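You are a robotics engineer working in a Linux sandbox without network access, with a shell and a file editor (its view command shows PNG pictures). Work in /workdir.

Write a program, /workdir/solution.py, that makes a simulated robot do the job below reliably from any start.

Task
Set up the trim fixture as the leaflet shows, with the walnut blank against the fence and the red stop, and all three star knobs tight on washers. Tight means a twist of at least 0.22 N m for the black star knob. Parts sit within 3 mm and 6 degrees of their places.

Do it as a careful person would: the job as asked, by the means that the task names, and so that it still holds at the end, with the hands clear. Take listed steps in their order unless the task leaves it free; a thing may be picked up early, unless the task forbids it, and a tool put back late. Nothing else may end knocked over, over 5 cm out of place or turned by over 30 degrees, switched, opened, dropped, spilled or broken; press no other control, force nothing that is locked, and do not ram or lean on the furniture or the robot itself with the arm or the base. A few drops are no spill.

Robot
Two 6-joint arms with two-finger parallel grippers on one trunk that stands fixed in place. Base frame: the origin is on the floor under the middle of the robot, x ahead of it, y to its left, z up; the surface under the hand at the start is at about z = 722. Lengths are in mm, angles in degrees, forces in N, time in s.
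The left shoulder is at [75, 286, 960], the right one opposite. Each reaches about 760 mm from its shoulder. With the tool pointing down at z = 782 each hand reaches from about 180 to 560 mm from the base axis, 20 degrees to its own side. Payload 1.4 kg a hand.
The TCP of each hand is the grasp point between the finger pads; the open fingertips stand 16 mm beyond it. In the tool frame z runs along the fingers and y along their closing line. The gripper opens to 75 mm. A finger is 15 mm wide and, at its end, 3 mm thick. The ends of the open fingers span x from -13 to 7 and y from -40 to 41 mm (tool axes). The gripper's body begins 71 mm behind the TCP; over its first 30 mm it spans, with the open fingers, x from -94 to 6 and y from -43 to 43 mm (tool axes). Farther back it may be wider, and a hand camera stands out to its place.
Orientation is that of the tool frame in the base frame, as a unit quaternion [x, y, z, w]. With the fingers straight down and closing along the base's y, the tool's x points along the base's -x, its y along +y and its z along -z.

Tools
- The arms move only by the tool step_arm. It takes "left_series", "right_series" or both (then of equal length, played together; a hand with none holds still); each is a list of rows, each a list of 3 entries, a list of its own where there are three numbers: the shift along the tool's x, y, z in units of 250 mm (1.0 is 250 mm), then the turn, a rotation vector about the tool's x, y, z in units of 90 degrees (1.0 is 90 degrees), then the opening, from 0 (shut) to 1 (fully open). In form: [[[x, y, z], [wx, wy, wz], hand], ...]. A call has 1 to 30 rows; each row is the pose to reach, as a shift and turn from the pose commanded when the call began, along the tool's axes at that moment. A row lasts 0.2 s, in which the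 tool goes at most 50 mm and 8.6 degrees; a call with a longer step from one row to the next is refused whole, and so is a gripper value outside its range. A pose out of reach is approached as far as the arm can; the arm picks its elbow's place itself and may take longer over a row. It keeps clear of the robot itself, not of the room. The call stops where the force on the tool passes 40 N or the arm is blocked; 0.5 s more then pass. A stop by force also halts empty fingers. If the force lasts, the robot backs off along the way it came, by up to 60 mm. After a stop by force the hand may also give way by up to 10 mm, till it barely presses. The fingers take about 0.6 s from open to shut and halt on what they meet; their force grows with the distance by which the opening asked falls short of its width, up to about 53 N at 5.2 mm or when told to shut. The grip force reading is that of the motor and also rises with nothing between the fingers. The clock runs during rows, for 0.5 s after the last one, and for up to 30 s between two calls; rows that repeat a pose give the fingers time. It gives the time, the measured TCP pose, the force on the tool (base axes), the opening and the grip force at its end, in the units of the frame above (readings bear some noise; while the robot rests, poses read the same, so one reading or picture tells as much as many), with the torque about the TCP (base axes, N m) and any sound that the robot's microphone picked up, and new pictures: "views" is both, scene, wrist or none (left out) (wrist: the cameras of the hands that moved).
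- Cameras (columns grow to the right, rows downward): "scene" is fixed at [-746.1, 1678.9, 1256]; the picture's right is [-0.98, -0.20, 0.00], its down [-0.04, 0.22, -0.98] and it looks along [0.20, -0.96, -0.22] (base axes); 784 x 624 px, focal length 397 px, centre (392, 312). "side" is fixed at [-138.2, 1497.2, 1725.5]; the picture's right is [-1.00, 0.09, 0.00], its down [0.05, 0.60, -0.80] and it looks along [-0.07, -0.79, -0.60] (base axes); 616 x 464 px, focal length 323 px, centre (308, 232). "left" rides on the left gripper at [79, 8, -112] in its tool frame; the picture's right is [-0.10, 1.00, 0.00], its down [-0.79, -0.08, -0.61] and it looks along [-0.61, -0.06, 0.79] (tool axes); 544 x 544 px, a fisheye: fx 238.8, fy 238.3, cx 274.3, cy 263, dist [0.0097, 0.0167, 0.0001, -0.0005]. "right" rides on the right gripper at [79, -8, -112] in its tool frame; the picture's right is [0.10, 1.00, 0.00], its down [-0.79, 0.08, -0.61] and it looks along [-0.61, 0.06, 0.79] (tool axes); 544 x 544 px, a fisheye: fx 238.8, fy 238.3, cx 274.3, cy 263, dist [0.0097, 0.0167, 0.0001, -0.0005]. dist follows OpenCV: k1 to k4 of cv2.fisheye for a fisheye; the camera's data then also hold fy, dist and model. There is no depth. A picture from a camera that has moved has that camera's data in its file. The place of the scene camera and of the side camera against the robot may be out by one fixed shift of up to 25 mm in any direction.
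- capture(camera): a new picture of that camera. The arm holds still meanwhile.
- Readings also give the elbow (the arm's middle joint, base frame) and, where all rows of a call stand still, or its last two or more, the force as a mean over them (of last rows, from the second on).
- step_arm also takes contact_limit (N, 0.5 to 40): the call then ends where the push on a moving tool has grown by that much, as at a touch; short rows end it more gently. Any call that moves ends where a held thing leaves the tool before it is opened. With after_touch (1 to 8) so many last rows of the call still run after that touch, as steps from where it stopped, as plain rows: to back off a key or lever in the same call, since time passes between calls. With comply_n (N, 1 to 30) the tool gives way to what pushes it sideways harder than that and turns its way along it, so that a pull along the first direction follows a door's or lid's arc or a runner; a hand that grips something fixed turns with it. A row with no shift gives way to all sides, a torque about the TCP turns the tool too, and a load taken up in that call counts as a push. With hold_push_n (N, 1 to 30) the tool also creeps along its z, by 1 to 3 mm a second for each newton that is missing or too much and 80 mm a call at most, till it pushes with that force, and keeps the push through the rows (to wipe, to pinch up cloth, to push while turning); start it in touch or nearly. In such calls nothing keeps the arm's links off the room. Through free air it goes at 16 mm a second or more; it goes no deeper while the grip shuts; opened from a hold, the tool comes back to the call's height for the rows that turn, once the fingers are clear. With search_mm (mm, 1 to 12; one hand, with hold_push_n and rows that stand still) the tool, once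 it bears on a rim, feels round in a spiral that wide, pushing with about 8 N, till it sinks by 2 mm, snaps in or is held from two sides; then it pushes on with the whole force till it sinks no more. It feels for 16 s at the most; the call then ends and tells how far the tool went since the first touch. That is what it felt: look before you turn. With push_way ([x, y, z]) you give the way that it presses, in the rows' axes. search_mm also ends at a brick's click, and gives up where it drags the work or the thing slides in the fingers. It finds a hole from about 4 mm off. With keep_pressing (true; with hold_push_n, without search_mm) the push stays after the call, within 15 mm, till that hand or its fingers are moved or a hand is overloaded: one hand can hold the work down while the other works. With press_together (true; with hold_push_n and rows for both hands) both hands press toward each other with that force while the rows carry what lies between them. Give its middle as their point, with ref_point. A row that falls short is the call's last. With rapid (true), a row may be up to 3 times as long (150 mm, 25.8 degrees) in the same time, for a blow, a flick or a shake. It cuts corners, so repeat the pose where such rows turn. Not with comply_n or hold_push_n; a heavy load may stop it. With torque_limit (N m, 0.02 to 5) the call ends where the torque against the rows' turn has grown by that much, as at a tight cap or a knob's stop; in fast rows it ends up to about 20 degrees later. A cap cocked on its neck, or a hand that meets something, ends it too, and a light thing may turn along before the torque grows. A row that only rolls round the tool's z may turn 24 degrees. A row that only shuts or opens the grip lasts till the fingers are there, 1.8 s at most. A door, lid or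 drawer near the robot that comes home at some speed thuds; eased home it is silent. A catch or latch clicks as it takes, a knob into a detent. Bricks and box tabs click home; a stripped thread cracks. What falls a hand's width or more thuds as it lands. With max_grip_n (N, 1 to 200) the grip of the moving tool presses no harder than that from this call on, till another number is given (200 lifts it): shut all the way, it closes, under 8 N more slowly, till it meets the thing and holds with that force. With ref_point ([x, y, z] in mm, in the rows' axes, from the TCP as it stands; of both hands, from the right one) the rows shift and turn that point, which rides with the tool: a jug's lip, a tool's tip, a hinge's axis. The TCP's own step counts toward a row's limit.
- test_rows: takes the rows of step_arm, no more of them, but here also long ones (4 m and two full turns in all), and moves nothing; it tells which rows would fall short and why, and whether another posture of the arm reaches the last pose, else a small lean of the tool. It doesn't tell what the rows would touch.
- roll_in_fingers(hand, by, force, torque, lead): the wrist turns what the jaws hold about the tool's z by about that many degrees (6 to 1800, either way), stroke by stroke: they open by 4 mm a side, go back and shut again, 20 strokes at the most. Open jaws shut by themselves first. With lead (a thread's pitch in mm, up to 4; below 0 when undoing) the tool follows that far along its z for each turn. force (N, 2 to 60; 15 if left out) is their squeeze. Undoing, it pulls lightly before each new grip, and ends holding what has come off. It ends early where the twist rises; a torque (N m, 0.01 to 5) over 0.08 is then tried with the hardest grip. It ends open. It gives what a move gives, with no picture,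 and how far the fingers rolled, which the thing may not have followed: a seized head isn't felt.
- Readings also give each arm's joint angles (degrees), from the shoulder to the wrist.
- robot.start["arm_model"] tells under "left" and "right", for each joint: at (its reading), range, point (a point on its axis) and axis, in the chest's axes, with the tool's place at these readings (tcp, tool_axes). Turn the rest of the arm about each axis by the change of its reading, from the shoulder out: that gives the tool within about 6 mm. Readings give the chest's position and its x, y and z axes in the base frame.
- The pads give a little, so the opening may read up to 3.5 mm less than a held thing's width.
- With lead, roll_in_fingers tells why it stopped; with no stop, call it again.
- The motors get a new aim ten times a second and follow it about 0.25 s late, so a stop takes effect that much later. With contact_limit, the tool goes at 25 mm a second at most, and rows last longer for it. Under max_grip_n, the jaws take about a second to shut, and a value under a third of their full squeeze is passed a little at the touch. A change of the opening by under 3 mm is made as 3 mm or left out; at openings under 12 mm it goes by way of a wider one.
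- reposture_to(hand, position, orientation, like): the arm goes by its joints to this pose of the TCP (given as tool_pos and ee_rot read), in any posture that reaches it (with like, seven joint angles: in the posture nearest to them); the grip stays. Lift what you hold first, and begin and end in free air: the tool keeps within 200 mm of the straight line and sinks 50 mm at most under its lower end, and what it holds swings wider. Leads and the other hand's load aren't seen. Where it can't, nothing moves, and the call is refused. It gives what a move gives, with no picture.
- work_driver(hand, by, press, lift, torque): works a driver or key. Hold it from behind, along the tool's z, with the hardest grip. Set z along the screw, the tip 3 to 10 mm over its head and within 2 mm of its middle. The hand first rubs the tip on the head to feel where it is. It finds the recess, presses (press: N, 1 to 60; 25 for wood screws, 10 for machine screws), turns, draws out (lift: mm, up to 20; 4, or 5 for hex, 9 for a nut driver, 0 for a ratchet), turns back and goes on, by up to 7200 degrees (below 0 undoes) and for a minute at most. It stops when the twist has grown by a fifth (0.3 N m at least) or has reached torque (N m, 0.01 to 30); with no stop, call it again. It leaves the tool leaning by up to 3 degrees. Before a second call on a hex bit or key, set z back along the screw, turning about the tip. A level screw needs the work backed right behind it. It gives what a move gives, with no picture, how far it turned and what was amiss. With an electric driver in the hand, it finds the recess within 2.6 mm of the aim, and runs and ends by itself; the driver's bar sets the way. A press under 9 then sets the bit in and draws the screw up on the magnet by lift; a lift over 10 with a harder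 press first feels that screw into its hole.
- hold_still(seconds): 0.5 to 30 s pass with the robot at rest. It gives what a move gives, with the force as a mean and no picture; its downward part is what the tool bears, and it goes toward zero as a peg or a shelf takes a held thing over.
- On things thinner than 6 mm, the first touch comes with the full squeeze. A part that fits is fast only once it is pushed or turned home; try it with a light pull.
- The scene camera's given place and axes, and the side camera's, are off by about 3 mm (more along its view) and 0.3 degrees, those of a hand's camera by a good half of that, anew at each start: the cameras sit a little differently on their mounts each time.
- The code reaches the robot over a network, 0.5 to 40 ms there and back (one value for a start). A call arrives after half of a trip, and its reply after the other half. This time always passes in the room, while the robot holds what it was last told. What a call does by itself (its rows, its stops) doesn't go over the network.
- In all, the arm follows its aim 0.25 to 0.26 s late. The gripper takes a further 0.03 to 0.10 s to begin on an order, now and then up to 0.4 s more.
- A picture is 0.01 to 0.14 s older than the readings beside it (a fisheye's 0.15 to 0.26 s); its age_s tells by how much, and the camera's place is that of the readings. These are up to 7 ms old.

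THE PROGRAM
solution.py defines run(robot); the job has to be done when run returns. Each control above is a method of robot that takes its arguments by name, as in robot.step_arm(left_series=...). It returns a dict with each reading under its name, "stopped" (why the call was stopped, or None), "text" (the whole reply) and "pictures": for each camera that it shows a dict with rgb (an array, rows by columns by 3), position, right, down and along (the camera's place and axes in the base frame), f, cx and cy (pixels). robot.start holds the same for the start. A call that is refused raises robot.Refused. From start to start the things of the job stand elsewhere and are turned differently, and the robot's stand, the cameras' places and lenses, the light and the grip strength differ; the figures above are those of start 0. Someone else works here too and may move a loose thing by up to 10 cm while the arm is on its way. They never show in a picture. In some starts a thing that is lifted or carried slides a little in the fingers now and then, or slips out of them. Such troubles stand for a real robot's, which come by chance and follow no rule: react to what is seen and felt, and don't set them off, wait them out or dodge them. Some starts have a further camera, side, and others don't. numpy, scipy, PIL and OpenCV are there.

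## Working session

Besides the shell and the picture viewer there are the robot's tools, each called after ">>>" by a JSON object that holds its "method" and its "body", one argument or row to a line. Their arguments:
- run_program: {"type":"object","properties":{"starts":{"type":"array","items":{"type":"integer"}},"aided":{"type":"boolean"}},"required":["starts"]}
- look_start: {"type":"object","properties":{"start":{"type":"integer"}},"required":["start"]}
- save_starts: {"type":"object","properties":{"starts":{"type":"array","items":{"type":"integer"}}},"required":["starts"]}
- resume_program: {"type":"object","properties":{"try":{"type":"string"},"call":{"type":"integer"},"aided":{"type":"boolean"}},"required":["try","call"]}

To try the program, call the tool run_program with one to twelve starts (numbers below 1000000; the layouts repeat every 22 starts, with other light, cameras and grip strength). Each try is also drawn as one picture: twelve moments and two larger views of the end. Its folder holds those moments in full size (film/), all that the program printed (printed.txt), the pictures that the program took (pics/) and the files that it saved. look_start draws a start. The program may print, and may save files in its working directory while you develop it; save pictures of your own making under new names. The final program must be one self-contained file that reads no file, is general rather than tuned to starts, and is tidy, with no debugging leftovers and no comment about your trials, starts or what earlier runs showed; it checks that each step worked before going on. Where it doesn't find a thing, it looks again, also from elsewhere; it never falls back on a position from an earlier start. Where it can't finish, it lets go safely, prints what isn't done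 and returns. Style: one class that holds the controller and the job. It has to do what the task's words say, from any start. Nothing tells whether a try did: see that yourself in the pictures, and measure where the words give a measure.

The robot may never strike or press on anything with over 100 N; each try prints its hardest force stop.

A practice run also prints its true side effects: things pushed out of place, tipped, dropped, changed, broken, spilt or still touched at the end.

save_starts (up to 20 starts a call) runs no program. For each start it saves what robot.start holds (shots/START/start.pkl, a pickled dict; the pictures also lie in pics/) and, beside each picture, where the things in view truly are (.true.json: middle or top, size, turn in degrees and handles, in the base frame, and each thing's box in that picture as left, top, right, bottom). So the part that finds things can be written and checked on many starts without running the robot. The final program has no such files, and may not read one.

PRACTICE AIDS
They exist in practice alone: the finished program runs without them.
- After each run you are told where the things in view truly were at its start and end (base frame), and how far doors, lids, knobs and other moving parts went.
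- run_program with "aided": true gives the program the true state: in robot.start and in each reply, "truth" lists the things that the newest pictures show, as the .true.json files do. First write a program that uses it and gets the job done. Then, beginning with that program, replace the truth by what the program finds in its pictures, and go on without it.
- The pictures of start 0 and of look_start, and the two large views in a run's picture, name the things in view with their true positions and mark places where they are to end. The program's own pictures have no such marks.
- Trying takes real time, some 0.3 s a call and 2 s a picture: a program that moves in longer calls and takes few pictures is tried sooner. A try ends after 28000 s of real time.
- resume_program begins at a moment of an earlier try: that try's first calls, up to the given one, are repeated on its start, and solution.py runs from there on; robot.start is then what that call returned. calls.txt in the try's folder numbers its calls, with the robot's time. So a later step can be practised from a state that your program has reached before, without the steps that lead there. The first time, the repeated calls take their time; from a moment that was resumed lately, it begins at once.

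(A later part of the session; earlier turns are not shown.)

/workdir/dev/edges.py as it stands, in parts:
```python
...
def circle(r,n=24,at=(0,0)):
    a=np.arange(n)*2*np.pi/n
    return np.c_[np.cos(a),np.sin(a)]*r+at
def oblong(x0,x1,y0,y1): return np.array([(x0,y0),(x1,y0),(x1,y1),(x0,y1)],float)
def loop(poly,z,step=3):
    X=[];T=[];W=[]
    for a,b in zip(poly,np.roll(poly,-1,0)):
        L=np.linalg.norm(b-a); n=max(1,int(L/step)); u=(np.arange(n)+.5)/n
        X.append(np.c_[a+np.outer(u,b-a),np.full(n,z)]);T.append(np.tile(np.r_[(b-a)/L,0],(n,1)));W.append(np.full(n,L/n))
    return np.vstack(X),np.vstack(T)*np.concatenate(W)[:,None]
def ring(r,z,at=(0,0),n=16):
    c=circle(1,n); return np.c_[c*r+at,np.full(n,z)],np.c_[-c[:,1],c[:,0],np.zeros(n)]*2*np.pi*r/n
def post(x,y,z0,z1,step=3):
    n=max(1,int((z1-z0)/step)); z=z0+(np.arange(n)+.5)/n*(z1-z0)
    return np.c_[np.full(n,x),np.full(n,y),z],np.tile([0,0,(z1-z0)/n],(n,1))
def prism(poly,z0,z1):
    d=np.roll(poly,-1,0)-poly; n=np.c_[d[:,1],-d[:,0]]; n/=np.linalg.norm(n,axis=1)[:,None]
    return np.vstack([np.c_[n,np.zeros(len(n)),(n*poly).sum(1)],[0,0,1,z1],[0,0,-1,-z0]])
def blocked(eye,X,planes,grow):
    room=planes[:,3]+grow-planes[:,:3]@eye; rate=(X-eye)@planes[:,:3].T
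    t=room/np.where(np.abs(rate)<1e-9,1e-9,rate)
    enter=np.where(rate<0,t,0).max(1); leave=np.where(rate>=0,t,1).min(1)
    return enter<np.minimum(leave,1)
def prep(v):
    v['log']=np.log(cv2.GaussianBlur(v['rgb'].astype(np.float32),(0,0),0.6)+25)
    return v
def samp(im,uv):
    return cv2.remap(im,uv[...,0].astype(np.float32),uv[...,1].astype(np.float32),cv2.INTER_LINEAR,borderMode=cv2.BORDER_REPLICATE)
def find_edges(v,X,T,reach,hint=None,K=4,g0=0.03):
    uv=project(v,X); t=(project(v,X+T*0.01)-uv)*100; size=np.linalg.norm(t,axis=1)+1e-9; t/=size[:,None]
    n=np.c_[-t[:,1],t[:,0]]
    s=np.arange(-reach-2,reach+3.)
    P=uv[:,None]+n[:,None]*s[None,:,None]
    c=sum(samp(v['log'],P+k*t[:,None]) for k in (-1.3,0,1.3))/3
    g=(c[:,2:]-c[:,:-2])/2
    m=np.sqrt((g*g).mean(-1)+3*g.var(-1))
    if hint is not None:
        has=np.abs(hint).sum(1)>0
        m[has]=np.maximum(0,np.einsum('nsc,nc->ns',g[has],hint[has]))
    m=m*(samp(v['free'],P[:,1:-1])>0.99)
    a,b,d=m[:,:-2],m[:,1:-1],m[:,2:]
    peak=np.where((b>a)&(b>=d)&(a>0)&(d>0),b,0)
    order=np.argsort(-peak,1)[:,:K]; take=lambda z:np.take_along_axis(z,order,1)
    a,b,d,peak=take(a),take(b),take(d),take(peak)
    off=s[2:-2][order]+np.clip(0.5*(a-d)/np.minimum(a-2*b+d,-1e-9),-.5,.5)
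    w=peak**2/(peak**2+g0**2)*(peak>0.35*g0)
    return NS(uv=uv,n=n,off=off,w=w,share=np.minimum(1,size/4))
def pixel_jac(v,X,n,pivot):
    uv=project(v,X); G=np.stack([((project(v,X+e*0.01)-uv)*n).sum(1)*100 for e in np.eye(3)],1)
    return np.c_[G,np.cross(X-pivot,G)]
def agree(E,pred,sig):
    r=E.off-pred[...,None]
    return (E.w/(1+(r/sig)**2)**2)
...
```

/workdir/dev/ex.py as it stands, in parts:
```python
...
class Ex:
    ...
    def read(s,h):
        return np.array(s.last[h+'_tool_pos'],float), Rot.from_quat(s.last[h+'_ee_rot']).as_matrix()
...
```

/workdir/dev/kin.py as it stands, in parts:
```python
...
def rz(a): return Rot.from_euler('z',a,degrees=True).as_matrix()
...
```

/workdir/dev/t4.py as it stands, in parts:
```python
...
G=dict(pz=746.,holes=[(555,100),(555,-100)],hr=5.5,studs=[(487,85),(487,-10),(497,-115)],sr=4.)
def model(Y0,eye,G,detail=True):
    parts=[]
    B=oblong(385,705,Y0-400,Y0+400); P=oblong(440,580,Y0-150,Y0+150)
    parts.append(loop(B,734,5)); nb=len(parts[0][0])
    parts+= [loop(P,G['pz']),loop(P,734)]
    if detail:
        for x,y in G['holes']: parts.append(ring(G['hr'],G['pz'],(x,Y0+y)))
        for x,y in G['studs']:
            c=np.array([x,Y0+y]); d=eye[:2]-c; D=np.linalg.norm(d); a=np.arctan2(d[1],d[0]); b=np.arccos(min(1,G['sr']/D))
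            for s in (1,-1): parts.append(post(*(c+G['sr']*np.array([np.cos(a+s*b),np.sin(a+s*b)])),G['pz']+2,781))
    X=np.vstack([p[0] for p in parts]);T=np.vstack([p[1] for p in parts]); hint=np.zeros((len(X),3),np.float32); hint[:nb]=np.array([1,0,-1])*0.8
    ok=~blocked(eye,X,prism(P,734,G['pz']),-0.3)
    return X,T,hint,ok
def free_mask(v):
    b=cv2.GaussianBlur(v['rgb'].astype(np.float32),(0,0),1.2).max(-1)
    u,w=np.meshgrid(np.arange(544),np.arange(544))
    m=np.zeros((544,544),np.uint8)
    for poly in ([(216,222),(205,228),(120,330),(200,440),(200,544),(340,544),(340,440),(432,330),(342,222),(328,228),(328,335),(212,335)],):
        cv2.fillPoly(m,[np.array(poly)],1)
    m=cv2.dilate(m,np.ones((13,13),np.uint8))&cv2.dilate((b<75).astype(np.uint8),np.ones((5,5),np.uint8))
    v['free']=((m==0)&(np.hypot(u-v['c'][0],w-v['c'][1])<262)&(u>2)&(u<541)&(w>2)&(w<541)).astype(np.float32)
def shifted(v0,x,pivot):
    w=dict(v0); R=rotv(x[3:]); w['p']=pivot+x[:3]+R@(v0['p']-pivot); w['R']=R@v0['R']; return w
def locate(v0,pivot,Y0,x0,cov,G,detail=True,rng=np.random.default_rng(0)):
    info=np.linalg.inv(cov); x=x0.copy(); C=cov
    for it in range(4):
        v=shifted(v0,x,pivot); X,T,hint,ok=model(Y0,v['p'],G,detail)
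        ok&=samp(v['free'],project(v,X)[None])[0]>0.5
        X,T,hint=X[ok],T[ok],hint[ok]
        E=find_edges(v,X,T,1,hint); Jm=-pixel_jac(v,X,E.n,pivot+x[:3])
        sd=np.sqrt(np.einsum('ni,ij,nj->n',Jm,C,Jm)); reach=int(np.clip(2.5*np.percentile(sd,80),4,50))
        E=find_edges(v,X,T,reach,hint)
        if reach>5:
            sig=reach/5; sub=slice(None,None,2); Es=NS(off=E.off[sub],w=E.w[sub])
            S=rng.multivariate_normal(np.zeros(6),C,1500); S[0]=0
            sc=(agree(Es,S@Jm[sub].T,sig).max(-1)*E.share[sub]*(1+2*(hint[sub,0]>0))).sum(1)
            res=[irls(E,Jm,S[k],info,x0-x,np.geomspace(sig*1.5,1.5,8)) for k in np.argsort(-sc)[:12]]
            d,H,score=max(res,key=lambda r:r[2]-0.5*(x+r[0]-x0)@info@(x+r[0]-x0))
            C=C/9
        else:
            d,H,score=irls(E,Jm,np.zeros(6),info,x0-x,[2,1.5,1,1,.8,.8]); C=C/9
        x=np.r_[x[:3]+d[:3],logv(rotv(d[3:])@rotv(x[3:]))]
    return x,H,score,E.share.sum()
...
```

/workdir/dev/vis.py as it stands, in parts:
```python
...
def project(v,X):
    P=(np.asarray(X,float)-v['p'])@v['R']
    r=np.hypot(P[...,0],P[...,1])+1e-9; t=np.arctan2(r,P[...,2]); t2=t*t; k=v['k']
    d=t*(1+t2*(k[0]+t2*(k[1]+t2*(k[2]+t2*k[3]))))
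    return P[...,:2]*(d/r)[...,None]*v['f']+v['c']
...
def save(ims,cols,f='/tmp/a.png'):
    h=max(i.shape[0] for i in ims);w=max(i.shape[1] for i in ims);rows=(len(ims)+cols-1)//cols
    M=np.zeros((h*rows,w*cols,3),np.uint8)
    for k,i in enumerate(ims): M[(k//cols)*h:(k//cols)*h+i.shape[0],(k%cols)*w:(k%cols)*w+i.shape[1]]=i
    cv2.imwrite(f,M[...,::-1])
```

View /tmp/a.png

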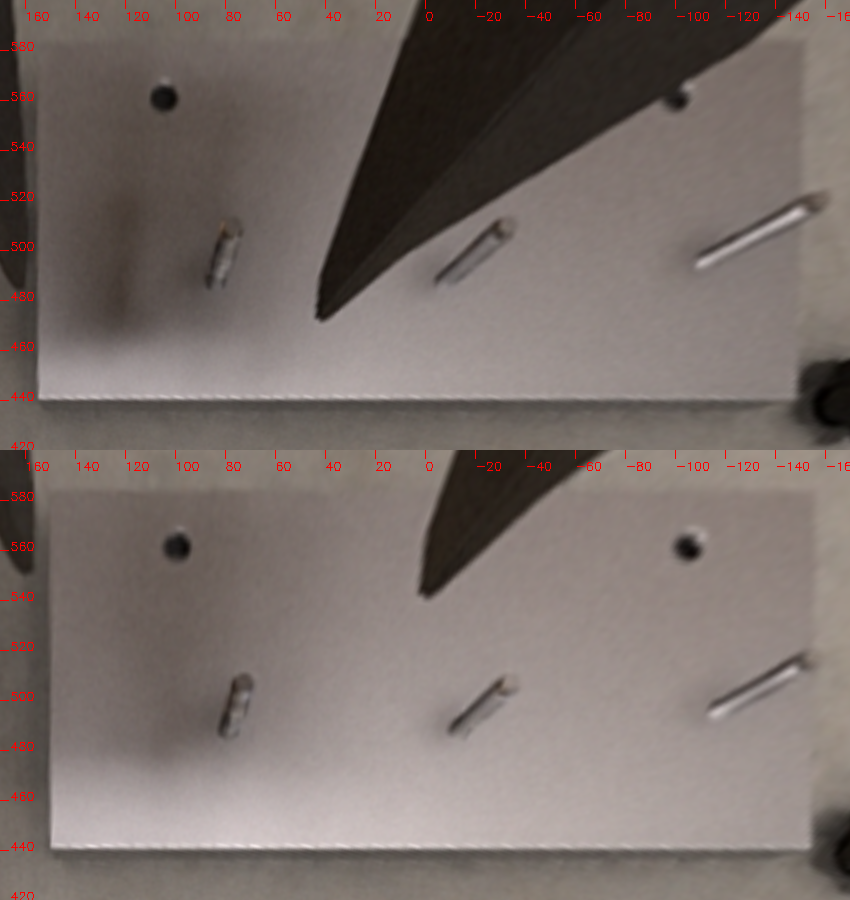

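```bash
cd /workdir/dev; cat > t6.py <<'E'
from t4 import *
import t4
np.set_printoptions(suppress=True,linewidth=200,precision=2)
def toG(g): return dict(pz=g[0],holes=[(g[1],g[2]),(g[3],g[4])],hr=g[5],studs=[(g[6],g[7]),(g[8],g[9]),(g[10],g[11])],sr=g[12])
def fixed_model(Y0,eye,g):
    G=toG(g); X,T,hint,ok=model(Y0,eye,G); return X,T,hint,ok
g=np.array([750,558,100,558,-100,5.5,490,80,490,-10,497,-113,4.])
data={st:pickle.load(open(f'cal{st}.pkl','rb')) for st in (0,5)}
for rnd in range(4):
    A=np.eye(len(g))*0.01;b=np.zeros(len(g));tot=0
    for st,Y0 in ((0,140),(5,40)):
        for o in data[st][1]:
            v0=prep(dict(o['v'])); free_mask(v0); pv=o['tool'][0]
            cov=np.diag(np.r_[[7]*3,[np.radians(3)]*3]**2) if rnd<1 else np.diag(np.r_[[3]*3,[np.radians(.7)]*3]**2)
            x,H,sc,n=locate(v0,pv,Y0,np.zeros(6) if rnd<1 else o['x'],cov,toG(g),True)
            o.update(x=x,H=H,sc=sc,nn=n); tot+=sc
            if sc<130: continue
            v=shifted(v0,x,pv); X,T,hint,ok=fixed_model(Y0,v['p'],g); ok&=samp(v['free'],project(v,X)[None])[0]>0.5
            E=find_edges(v,X[ok],T[ok],4,hint[ok]); Jc=-pixel_jac(v,X[ok],E.n,pv+x[:3])
            Jg=[]
            for e in np.eye(len(g)):
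                X2=fixed_model(Y0,v['p'],g+e*0.001)[0]
                Jg.append(((project(v,X2[ok])-E.uv)*E.n).sum(1)*1000)
            Jg=np.array(Jg).T
            a=agree(E,np.zeros(len(E.uv)),2.5 if rnd<2 else 1.2);k=a.argmax(1)[:,None]; w=np.take_along_axis(a,k,1)[:,0]*E.share;y=np.take_along_axis(E.off,k,1)[:,0]
            Hc=Jc.T@(Jc*w[:,None])+np.linalg.inv(cov); B=Jg.T@(Jc*w[:,None]); M=B@np.linalg.inv(Hc)
            A+=Jg.T@(Jg*w[:,None])-M@B.T; b+=Jg.T@(w*y)-M@(Jc.T@(w*y))
    g=g+np.linalg.solve(A,b); g[0]=max(g[0],749.0) if rnd<0 else g[0]; print(tot,g)
for st in data: pickle.dump(data[st],open(f'cal{st}.pkl','wb'))
E
sed -i 's/^def post(x,y,z0,z1,step=3):/def post(x,y,z0,z1,step=3,n=None):/; s/    n=max(1,int((z1-z0)\/step)); z=z0/    n=n or max(1,int((z1-z0)\/step)); z=z0/' edges.py; sed -i "s/G\['pz'\]+2,781))/G['pz']+2,781,n=10))/" t4.py; python3 t6.py
```

```text
28413.141865225956 [ 750.84  557.62  100.19  557.61 -100.14    4.74  489.23   80.14  489.08   -9.72  496.11 -112.72    3.26]
29264.38437207928 [ 751.28  557.58  100.12  557.58 -100.18    4.59  488.72   80.32  488.57   -9.54  495.57 -112.43    2.81]
29681.88286233298 [ 751.35  557.59  100.04  557.58 -100.13    4.53  488.75   80.34  488.47   -9.48  495.37 -112.36    2.72]
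29726.451920671803 [ 751.4   557.6    99.99  557.58 -100.1     4.5   488.81   80.34  488.39   -9.47  495.21 -112.35    2.67]
```

```bash
cd /workdir/dev; cat > t7.py <<'E'
from t4 import *
def look(v,c,size,px=300):
    z=np.array(c)-v['p']; D=np.linalg.norm(z); z/=D; x=np.cross(z,[0,0,1.]); x/=np.linalg.norm(x); y=np.cross(z,x)
    a=(np.arange(px)-px/2+.5)/px*size
    P=np.array(c)+a[None,:,None]*x+a[:,None,None]*y
    uv=project(v,P).astype(np.float32)
    im=cv2.remap(np.ascontiguousarray(v['rgb']),uv[...,0],uv[...,1],cv2.INTER_LANCZOS4)
    def to(X):
        d=X-v['p']; d=d/(d@z)[...,None]*D; return np.stack([d@x,d@y],-1)/size*px+px/2-.5
    return im,to
def dots(im,uv,col=(255,0,255)):
    for p in uv: cv2.circle(im,tuple(np.round(p*16).astype(int)),12,col,-1,cv2.LINE_AA,4)
def best(out,c,n):
    r=[]
    for o in out:
        v=shifted(o['v'],o['x'],o['tool'][0]); uv=project(v,np.array(c)); w=dict(v); free_mask(w)
        if o['sc']>100 and np.linalg.norm(uv-v['c'])<240 and w['free'][int(uv[1])-15:int(uv[1])+15,int(uv[0])-15:int(uv[0])+15].min()>0: r.append((np.linalg.norm(v['p']-c),v))
    return [v for _,v in sorted(r,key=lambda a:a[0])[:n]]
if __name__=='__main__':
  am,out=pickle.load(open('cal0.pkl','rb')); Y0=140
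  ims=[]
  for c in [(558,240,752),(489,220,765),(496,27.5,765)]:
    for v in best(out,c,5):
        im,to=look(v,c,50 if c[2]>760 else 30)
        if c[2]<760: dots(im,to(ring(5.3,752,c[:2])[0]))
        else:
            dots(im,to(ring(4,752,c[:2],8)[0])); dots(im,to(ring(4,784,c[:2],8)[0]))
        ims.append(im)
  save(ims,5)
E
python3 t7.py
```

```text
(no output)
```

View /tmp/a.png

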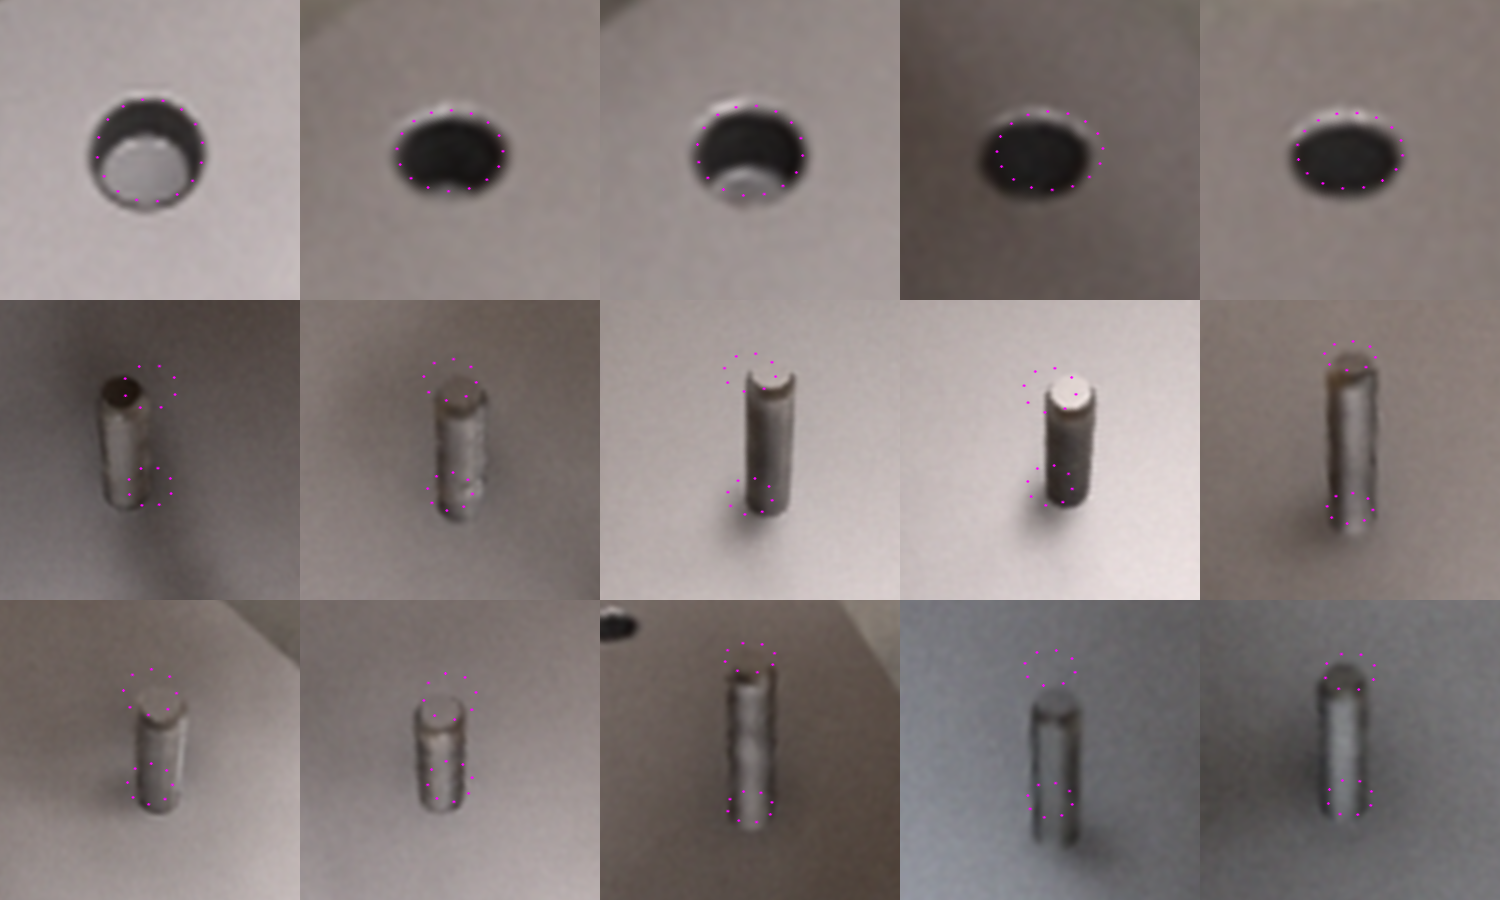

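```bash
cd /workdir/dev; python3 - <<'E'
s=open('t4.py').read()
a=s.index('def model('); b=s.index('def free_mask')
s=s[:a]+'''def model(Y0,eye,G,detail=True):
    parts=[]
    B=oblong(385,705,Y0-400,Y0+400); e=G.get('e',0); P=oblong(440+e,580-e,Y0-150+e,Y0+150-e); P0=oblong(440,580,Y0-150,Y0+150)
    def add(p,h): parts.append((p[0],p[1],np.tile(h,(len(p[0]),1))))
    add(loop(B,734,5),np.array([1,0,-1])*0.8)
    add(loop(P,G['pz'],3.07),[0,0,0]); add(loop(P0,734),[0,0,0])
    L=np.ones(3)/3
    if detail:
        for x,y in G['holes']:
            c=np.array([x,Y0+y]); d=eye[:2]-c; d/=np.linalg.norm(d)
            add(ring(G['hr'],G['pz']-G.get('hz',0),c+d*G.get('hs',0)),L)
        for x,y in G['studs']:
            c=np.array([x,Y0+y]); d=eye[:2]-c; D=np.linalg.norm(d); a=np.arctan2(d[1],d[0]); b=np.arccos(min(1,G['sr']/D))
            for s in (1,-1): add(post(*(c+G['sr']*np.array([np.cos(a+s*b),np.sin(a+s*b)])),G['pz']+1,781,n=10),L*s)
            k=a+np.linspace(-.9,.9,5); add((np.c_[c+G['sr']*np.c_[np.cos(k),np.sin(k)],np.full(5,G['pz'])],np.c_[-np.sin(k),np.cos(k),0*k]*1.8),L)
    X,T,hint=[np.vstack([p[i] for p in parts]) for i in range(3)]
    ok=~blocked(eye,X,prism(P0,734,G['pz']),-0.3)|(X[:,2]>740)
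    return X,T,hint.astype(np.float32),ok
'''+s[b:]
s=s.replace("(1+2*(hint[sub,0]>0))","(1+2*(hint[sub,0]>0.5))")
open('t4.py','w').write(s)
s=open('t6.py').read()
s=s.replace("sr=g[12])","sr=g[12],e=g[13],hz=g[14],hs=g[15])").replace("[750,558,100,558,-100,5.5,490,80,490,-10,497,-113,4.]","[751,558,100,558,-100,5.5,489,80,489,-10,496,-113,4.,0,0.3,0.3]")
s=s.replace("print(tot,g)","print(tot,g); pickle.dump(toG(g),open('G.pkl','wb'))")
open('t6.py','w').write(s)
E
python3 t6.py; python3 t7.py
```

```text
28644.681341505646 [ 751.4   557.85  100.23  557.75 -100.3     4.77  488.61   79.97  488.64   -9.95  495.79 -112.85    3.2    -0.2    -0.08    0.4 ]
29316.5013347905 [ 751.53  557.87  100.24  557.72 -100.29    4.61  488.62   80.22  488.71  -10.    496.27 -112.68    2.46   -0.25   -0.02    0.23]
29636.627671559705 [ 751.46  557.8   100.18  557.64 -100.21    4.53  488.78   80.42  488.84  -10.07  496.63 -112.53    2.06   -0.23    0.11   -0.  ]
29967.18096043429 [ 751.45  557.79  100.14  557.63 -100.17    4.48  488.79   80.63  488.88  -10.08  496.83 -112.39    1.83   -0.22    0.21   -0.16]
```

View /tmp/a.png

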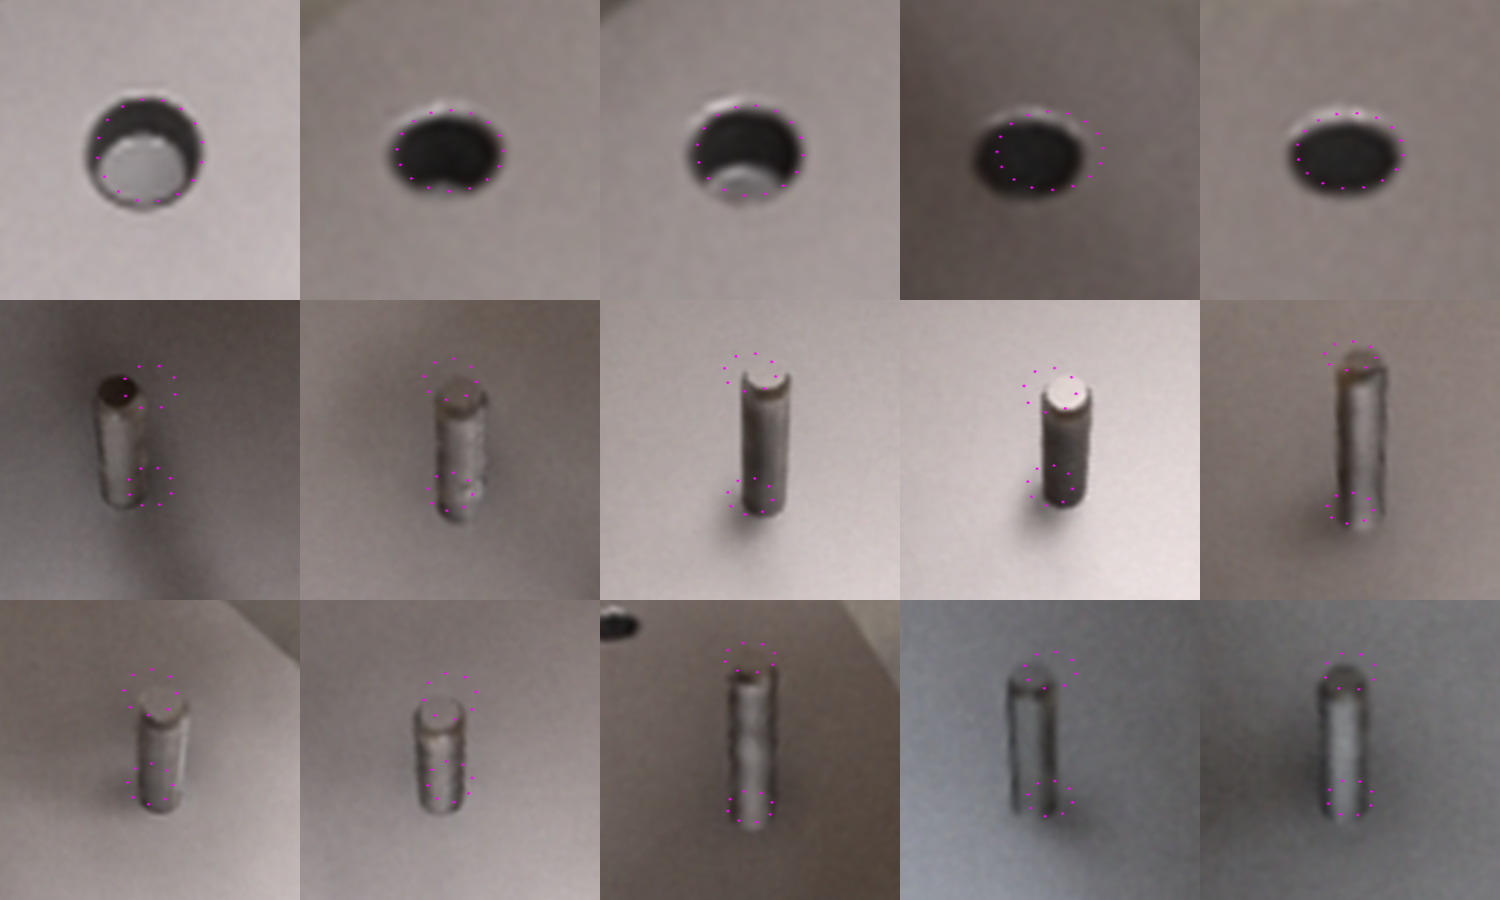

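```bash
cd /workdir/dev; cat > t8.py <<'E'
from t7 import *
am,out=pickle.load(open('cal0.pkl','rb')); Y0=140
G=pickle.load(open('G.pkl','rb')); G.update(sr=4,hr=5.4,e=0)
ims=[]
for v in best(out,(489,220,765),3)[::2]:
    prep(v); free_mask(v)
    X,T,hint,ok=model(Y0,v['p'],G); ok&=samp(v['free'],project(v,X)[None])[0]>0.5
    E=find_edges(v,X[ok],T[ok],6,hint[ok]); s=3
    im=cv2.resize(np.ascontiguousarray(v['rgb']),None,fx=s,fy=s,interpolation=cv2.INTER_CUBIC)
    dots(im,(E.uv+.5)*s-.5); g=E.w[:,0]>0.2; dots(im,((E.uv+E.n*E.off[:,:1])[g]+.5)*s-.5,(0,255,0))
    ims.append(im[::-1,::-1][780:])
save(ims,1)
E
python3 t8.py
```

```text
(no output)
```

View /tmp/a.png

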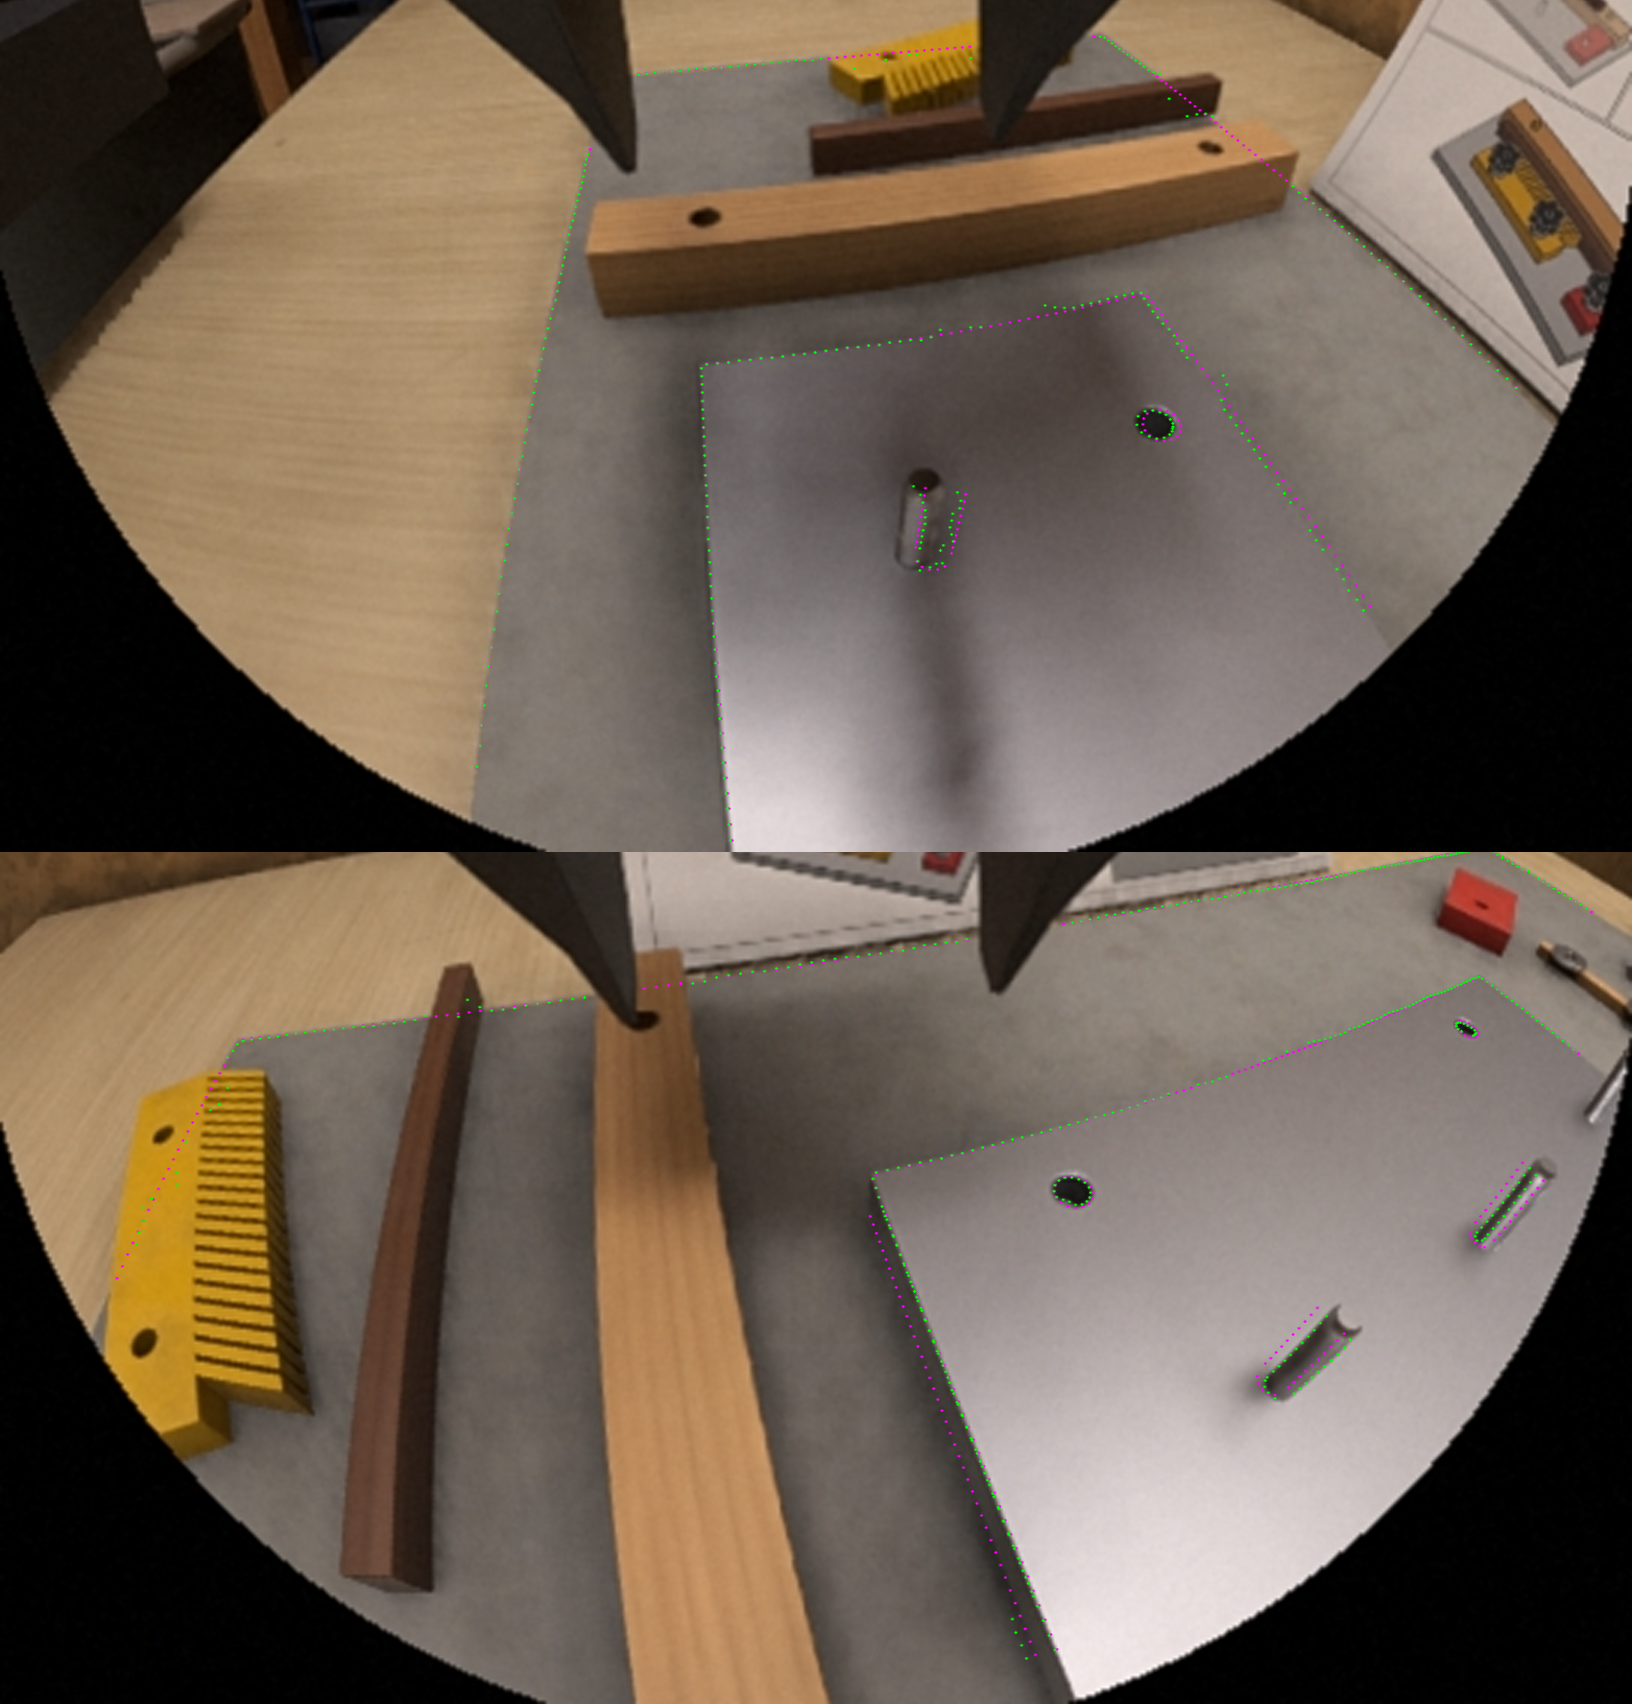

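```bash
cd /workdir/dev; cat > t9.py <<'E'
from t7 import *
np.set_printoptions(suppress=True,linewidth=200,precision=2)
G=pickle.load(open('G.pkl','rb')); G.update(sr=4,hr=5.4,e=0,hz=0,hs=0)
data={st:pickle.load(open(f'cal{st}.pkl','rb')) for st in (0,5)}
for pz in (749,750,751,752):
    G['pz']=pz; V=[];tot=0
    for st,Y0 in ((0,140),(5,40)):
        for o in data[st][1][::2]:
            v0=prep(dict(o['v'])); free_mask(v0); pv=o['tool'][0]
            x,H,sc,n=locate(v0,pv,Y0,o['x'],np.diag(np.r_[[3]*3,[np.radians(.7)]*3]**2),G,False); tot+=sc
            if sc>140: V.append((shifted(v0,x,pv),Y0))
    print(pz,tot)
    if pz not in(750,752): continue
    for key,cs in (('studs',[(487,79),(487,-10),(495,-113)]),('holes',[(557,100),(557,-100)])):
      for c in cs:
        S=np.stack(np.meshgrid(np.arange(-6,6.1,.25),np.arange(-6,6.1,.25),indexing='ij'),-1).reshape(-1,2); sc=0
        for v,Y0 in V:
            g=dict(G,studs=[],holes=[]); n0=len(model(Y0,v['p'],g)[0]); g[key]=[c]
            X,T,hint,ok=[a[n0:] for a in model(Y0,v['p'],g)]
            if samp(v['free'],project(v,X)[None])[0].min()<0.5 or np.linalg.norm(X[0]-v['p'])>300: continue
            E=find_edges(v,X,T,14,hint); Jm=pixel_jac(v,X,E.n,X[0])[:,:2]
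            sc=sc+(agree(E,S@Jm.T,1.5).max(-1)*E.share).sum(1)
        print('   ',key,c+S[sc.argmax()],sc.max())
E
python3 t9.py
```

```text
749 14115.38396981913
750 14452.730798676244
    studs [485.5   80.25] 186.7825119874963
    studs [485.5   -9.75] 218.02122863978735
    studs [ 493.25 -112.  ] 182.65811609077963
    holes [557.5 100.5] 81.24596918763832
    holes [ 557.5 -100. ] 81.78511620295757
751 14894.470929174411
752 14983.088622990119
    studs [486.    79.75] 173.09335556349635
    studs [485.75 -10.  ] 190.1172115973229
    studs [ 493.25 -112.25] 159.46905646682177
    holes [557.75 100.5 ] 79.38900227253257
    holes [ 556.5  -100.25] 79.84349080824029
```

```bash
cd /workdir/dev; sed -i 's/\[751,558,100,558,-100,5.5,489,80,489,-10,496,-113,4.,0,0.3,0.3\]/[751.5,557.5,100,557.5,-100,5.3,485.5,80,485.5,-10,493.2,-112,4.,0,0.3,0.3]/; s/range(4):/range(3):/' t6.py; python3 t6.py
cat > t10.py <<'E'
from t7 import *
np.set_printoptions(suppress=True,linewidth=200,precision=2)
def feats(K,o,use):
    p,R,Jm,P=K.fk(o['q'],True); A=Jm[3:].T*180/np.pi
    cols={}
    cols['off']=Jm
    ee=p+R@np.array([-44,0,-100.])
    masses=[(2,(P[1]+P[2])/2,1.0,1),(3,(P[2]+P[3])/2,0.9,2),(5,P[4],0.5,4),(6,ee,0.8,5)]
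    tau=np.array([sum(A[j]@np.cross(c-P[j],[0,0,-m*9.81])/1000 for _,c,m,last in masses if last>=j) for j in range(6)])
    cols['comp']=(Jm*tau)[:,1:]*0.3
    cols['sgn']=(Jm*np.tanh(tau/0.05))[:,3:]
    cols['fric']=Jm*np.clip((o['qc']-o['q'])/np.array([0.4,1.3,.8,.8,.7,.7]),-1,1)
    cols['scale']=Jm*(o['q']-[10,45,70,50,90,0])/60
    cam=o['v']['p']
    cols['mount']=np.vstack([R,np.zeros((3,3))])*2
    cols['mrot']=np.vstack([np.cross(R.T,p-cam).T,R])*np.pi/180
    base=P[0]
    cols['base']=np.c_[np.vstack([np.eye(3),np.zeros((3,3))])*2,np.vstack([np.cross(np.eye(3)[:2],p-base).T,np.eye(3)[:,:2]])*np.pi/180]
    return np.hstack([cols[u] for u in use]),tau
for st in (0,5):
    am,out=pickle.load(open(f'cal{st}.pkl','rb'))
    for h in ('left','right'):
        K=Kin(am[h],np.array([0,0,960.])); O=[o for o in out if o['h']==h and o['sc']>120]
        for use in (['off'],['off','mount'],['off','mount','comp'],['off','mount','comp','sgn'],['off','mount','comp','fric'],['off','mount','comp','scale'],['off','mount','comp','sgn','fric','scale','mrot','base']):
            F=[feats(K,o,use)[0] for o in O]; n=F[0].shape[1]
            W=[np.linalg.inv(np.linalg.inv(o['H']+1e-6*np.eye(6))+np.diag(np.r_[[.5]*3,[np.radians(.15)]*3]**2)) for o in O]; w=np.ones(len(O))
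            for it in range(6):
                A=np.eye(n)/4+sum(k*f.T@a@f for f,a,k in zip(F,W,w)); th=np.linalg.solve(A,sum(k*f.T@a@o['x'] for f,a,o,k in zip(F,W,O,w)))
                r=np.array([o['x']-f@th for f,o in zip(F,O)]); chi=np.array([a@b@a for a,b in zip(r,W)]); w=1/(1+chi/np.median(chi)/3)
            print(st,h,len(O),'+'.join(use),'chi',round(np.median(chi),1),np.median(np.abs(r[:,:3]),0)*1.48,np.degrees(np.median(np.abs(r[:,3:]),0))*1.48, th if len(use) in (1,8) else '')
E
python3 t10.py
```

```text
29532.887482771202 [ 751.66  557.74  100.17  557.58 -100.19    4.72  485.99   79.99  485.75   -9.91  493.46 -112.1     4.12   -0.15   -0.14    0.42]
29773.94351291423 [ 751.67  557.79  100.16  557.58 -100.21    4.59  486.16   79.94  485.81   -9.91  493.5  -112.14    4.13   -0.2    -0.07    0.29]
29790.217582568428 [ 751.56  557.72  100.11  557.55 -100.18    4.52  486.1    79.89  485.76   -9.97  493.44 -112.19    4.16   -0.19    0.02    0.09]
0 left 37 off chi 29.2 [1.5  1.68 1.42] [0.34 0.44 0.49] [-0.39 -1.41  1.75 -1.23 -0.45  0.65]
0 left 37 off+mount chi 24.6 [1.03 1.24 0.96] [0.39 0.38 0.49] 
0 left 37 off+mount+comp chi 21.0 [1.08 1.19 0.8 ] [0.34 0.35 0.49] 
0 left 37 off+mount+comp+sgn chi 21.2 [1.07 1.2  0.81] [0.34 0.34 0.49] 
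0 left 37 off+mount+comp+fric chi 9.3 [0.98 1.03 0.74] [0.28 0.3  0.23] 
0 left 37 off+mount+comp+scale chi 16.7 [0.73 1.01 0.78] [0.32 0.36 0.31] 
0 left 37 off+mount+comp+sgn+fric+scale+mrot+base chi 3.4 [0.49 0.5  0.39] [0.09 0.14 0.12] [-0.04 -0.16  0.64 -1.08 -0.43  0.47  0.77  0.15 -0.11  0.33 -0.43  2.12 -0.12 -0.    0.22  0.09 -0.14 -0.2  -0.09  0.   -0.14 -0.24 -0.3   0.22  0.2   0.22 -0.   -0.07 -0.12  0.03 -0.29 -0.53 -1.11
  1.   -0.1  -0.06 -1.16]
0 right 37 off chi 80.6 [2.33 3.63 2.07] [0.34 0.6  0.63] [-0.96  1.27 -2.15  3.55 -1.45 -3.85]
0 right 37 off+mount chi 71.5 [2.11 3.46 2.3 ] [0.27 0.76 0.59] 
0 right 37 off+mount+comp chi 57.8 [2.45 3.74 1.92] [0.28 0.43 0.63] 
0 right 37 off+mount+comp+sgn chi 58.3 [2.37 3.62 1.86] [0.29 0.44 0.65] 
0 right 37 off+mount+comp+fric chi 22.1 [1.38 2.37 1.07] [0.22 0.38 0.14] 
0 right 37 off+mount+comp+scale chi 42.9 [2.03 1.51 1.81] [0.26 0.5  0.41] 
0 right 37 off+mount+comp+sgn+fric+scale+mrot+base chi 8.8 [1.12 0.52 0.96] [0.17 0.34 0.17] [-0.26  0.27  1.01  2.78 -1.57 -2.31  0.7  -1.27 -0.89  0.46 -1.58  3.95 -0.02 -0.    0.51  0.04 -0.1  -0.23 -0.13  0.05 -0.28 -0.3  -0.46 -0.43 -0.06  0.14 -0.02 -0.3  -0.11 -0.07 -0.32 -0.96  4.68
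 -1.1  -1.47  0.09 -1.1 ]
5 left 34 off chi 35.0 [1.58 1.17 1.64] [0.41 0.51 0.48] [ 0.71 -1.76  2.34 -2.54  1.2  -2.01]
5 left 34 off+mount chi 32.4 [1.31 1.4  1.77] [0.37 0.47 0.51] 
5 left 34 off+mount+comp chi 26.6 [1.29 1.38 1.14] [0.36 0.44 0.53] 
5 left 34 off+mount+comp+sgn chi 26.6 [1.27 1.24 1.13] [0.32 0.46 0.47] 
5 left 34 off+mount+comp+fric chi 16.5 [1.02 1.25 1.1 ] [0.38 0.43 0.2 ] 
5 left 34 off+mount+comp+scale chi 25.3 [1.12 1.16 1.18] [0.35 0.43 0.28] 
5 left 34 off+mount+comp+sgn+fric+scale+mrot+base chi 4.1 [0.64 0.44 0.57] [0.15 0.17 0.11] [ 0.13  0.76  1.03 -1.93  0.6  -1.77 -0.75  0.84  0.12  0.04 -0.45  0.04 -0.03 -0.    0.03 -0.04 -0.02 -0.2  -0.07 -0.03 -0.15 -0.24 -0.34  0.02  0.29 -0.01 -0.49 -0.92 -0.15 -0.26 -0.21  0.78 -3.51
 -1.45  0.46  0.04 -1.35]
5 right 37 off chi 52.8 [2.06 1.73 1.6 ] [0.33 0.42 0.67] [ 0.67 -1.87  2.68 -1.55  1.3  -0.38]
5 right 37 off+mount chi 32.4 [1.67 1.05 1.1 ] [0.34 0.53 0.66] 
5 right 37 off+mount+comp chi 31.2 [1.45 1.04 0.96] [0.28 0.37 0.63] 
5 right 37 off+mount+comp+sgn chi 28.9 [1.44 0.99 0.96] [0.3  0.39 0.63] 
5 right 37 off+mount+comp+fric chi 10.2 [1.19 0.92 0.58] [0.19 0.25 0.21] 
5 right 37 off+mount+comp+scale chi 23.7 [1.38 1.02 1.  ] [0.27 0.34 0.48] 
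5 right 37 off+mount+comp+sgn+fric+scale+mrot+base chi 6.0 [0.51 0.62 0.47] [0.15 0.24 0.21] [ 0.19 -1.23  0.88 -0.81  1.4  -0.44  1.71 -0.3  -0.41  0.46 -0.59  1.93 -0.13 -0.    0.58  0.14 -0.05 -0.23 -0.11 -0.03 -0.18 -0.26 -0.49  0.18 -0.07 -0.09 -0.8  -0.61 -0.09 -0.2  -0.23 -0.44 -1.22
  1.64 -1.73  0.22 -0.88]
```

```bash
cd /workdir
cd dev; python3 - <<'E'
s=open('edges.py').read()
s=s.replace("v['log']=np.log(cv2.GaussianBlur(v['rgb'].astype(np.float32),(0,0),0.6)+25)","v['log']=cv2.GaussianBlur(v['rgb'].astype(np.float32),(0,0),0.6)")
s=s.replace("    w=peak**2/","    peak=peak/(take(c.mean(-1)[:,2:-2])+25)\n    w=peak**2/")
open('edges.py','w').write(s)
E
sed -i 's/range(3):/range(2):/' t6.py; python3 t6.py
cat > t11.py <<'E'
from t7 import *
am,out=pickle.load(open('cal0.pkl','rb')); Y0=140
def top(v,c,yaw,w,h,res=0.15,grid=10):
    R=rz(yaw); a=np.arange(-w/2,w/2,res); b=np.arange(h/2,-h/2,-res)
    P=np.array(c)+a[None,:,None]*R[:,0]+b[:,None,None]*R[:,1]; uv=project(v,P).astype(np.float32)
    im=cv2.remap(np.ascontiguousarray(v['rgb']),uv[...,0],uv[...,1],cv2.INTER_LANCZOS4)
    im=(255*(im/255.)**0.7).astype(np.uint8)
    for x in range(-int(w/2/grid),int(w/2/grid)+1):
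        for y in range(-int(h/2/grid),int(h/2/grid)+1): cv2.circle(im,(int((x*grid+w/2)/res),int((h/2-y*grid)/res)),2 if x==0==y else 1,(0,0,255),-1)
    return im
if __name__=='__main__':
  f=top(best(out,(592,501,750),1)[0],(592,501,750),-158,170,80,.2)
  s=top(best(out,(631,-106,750),1)[0],(631,-106,750),-156,60,80,.2)
  k=top(best(out,(530,-195,758),1)[0],(530,-195,758),0,60,80,.2)
  r=top(best(out,(515,-122,745),1)[0],(515,-122,745),0,170,50,.2)
  p=top(best(out,(460,-205,748),1)[0],(460,-205,748),90,120,50,.2)
  n=top(best(out,(545,345,764),1)[0],(545,345,764),0,290,40,.2)
  save([np.hstack([f,s,k]),np.hstack([r,p]),n],1)
E
python3 t11.py
```

```text
30265.248159827694 [ 751.56  557.74  100.18  557.6  -100.13    4.99  486.01   80.07  485.85   -9.86  493.57 -112.07    4.17   -0.02    0.03    0.35]
30489.02677037593 [ 751.58  557.78  100.19  557.61 -100.13    4.94  486.19   80.02  485.91   -9.88  493.61 -112.08    4.2    -0.02    0.1     0.26]
```

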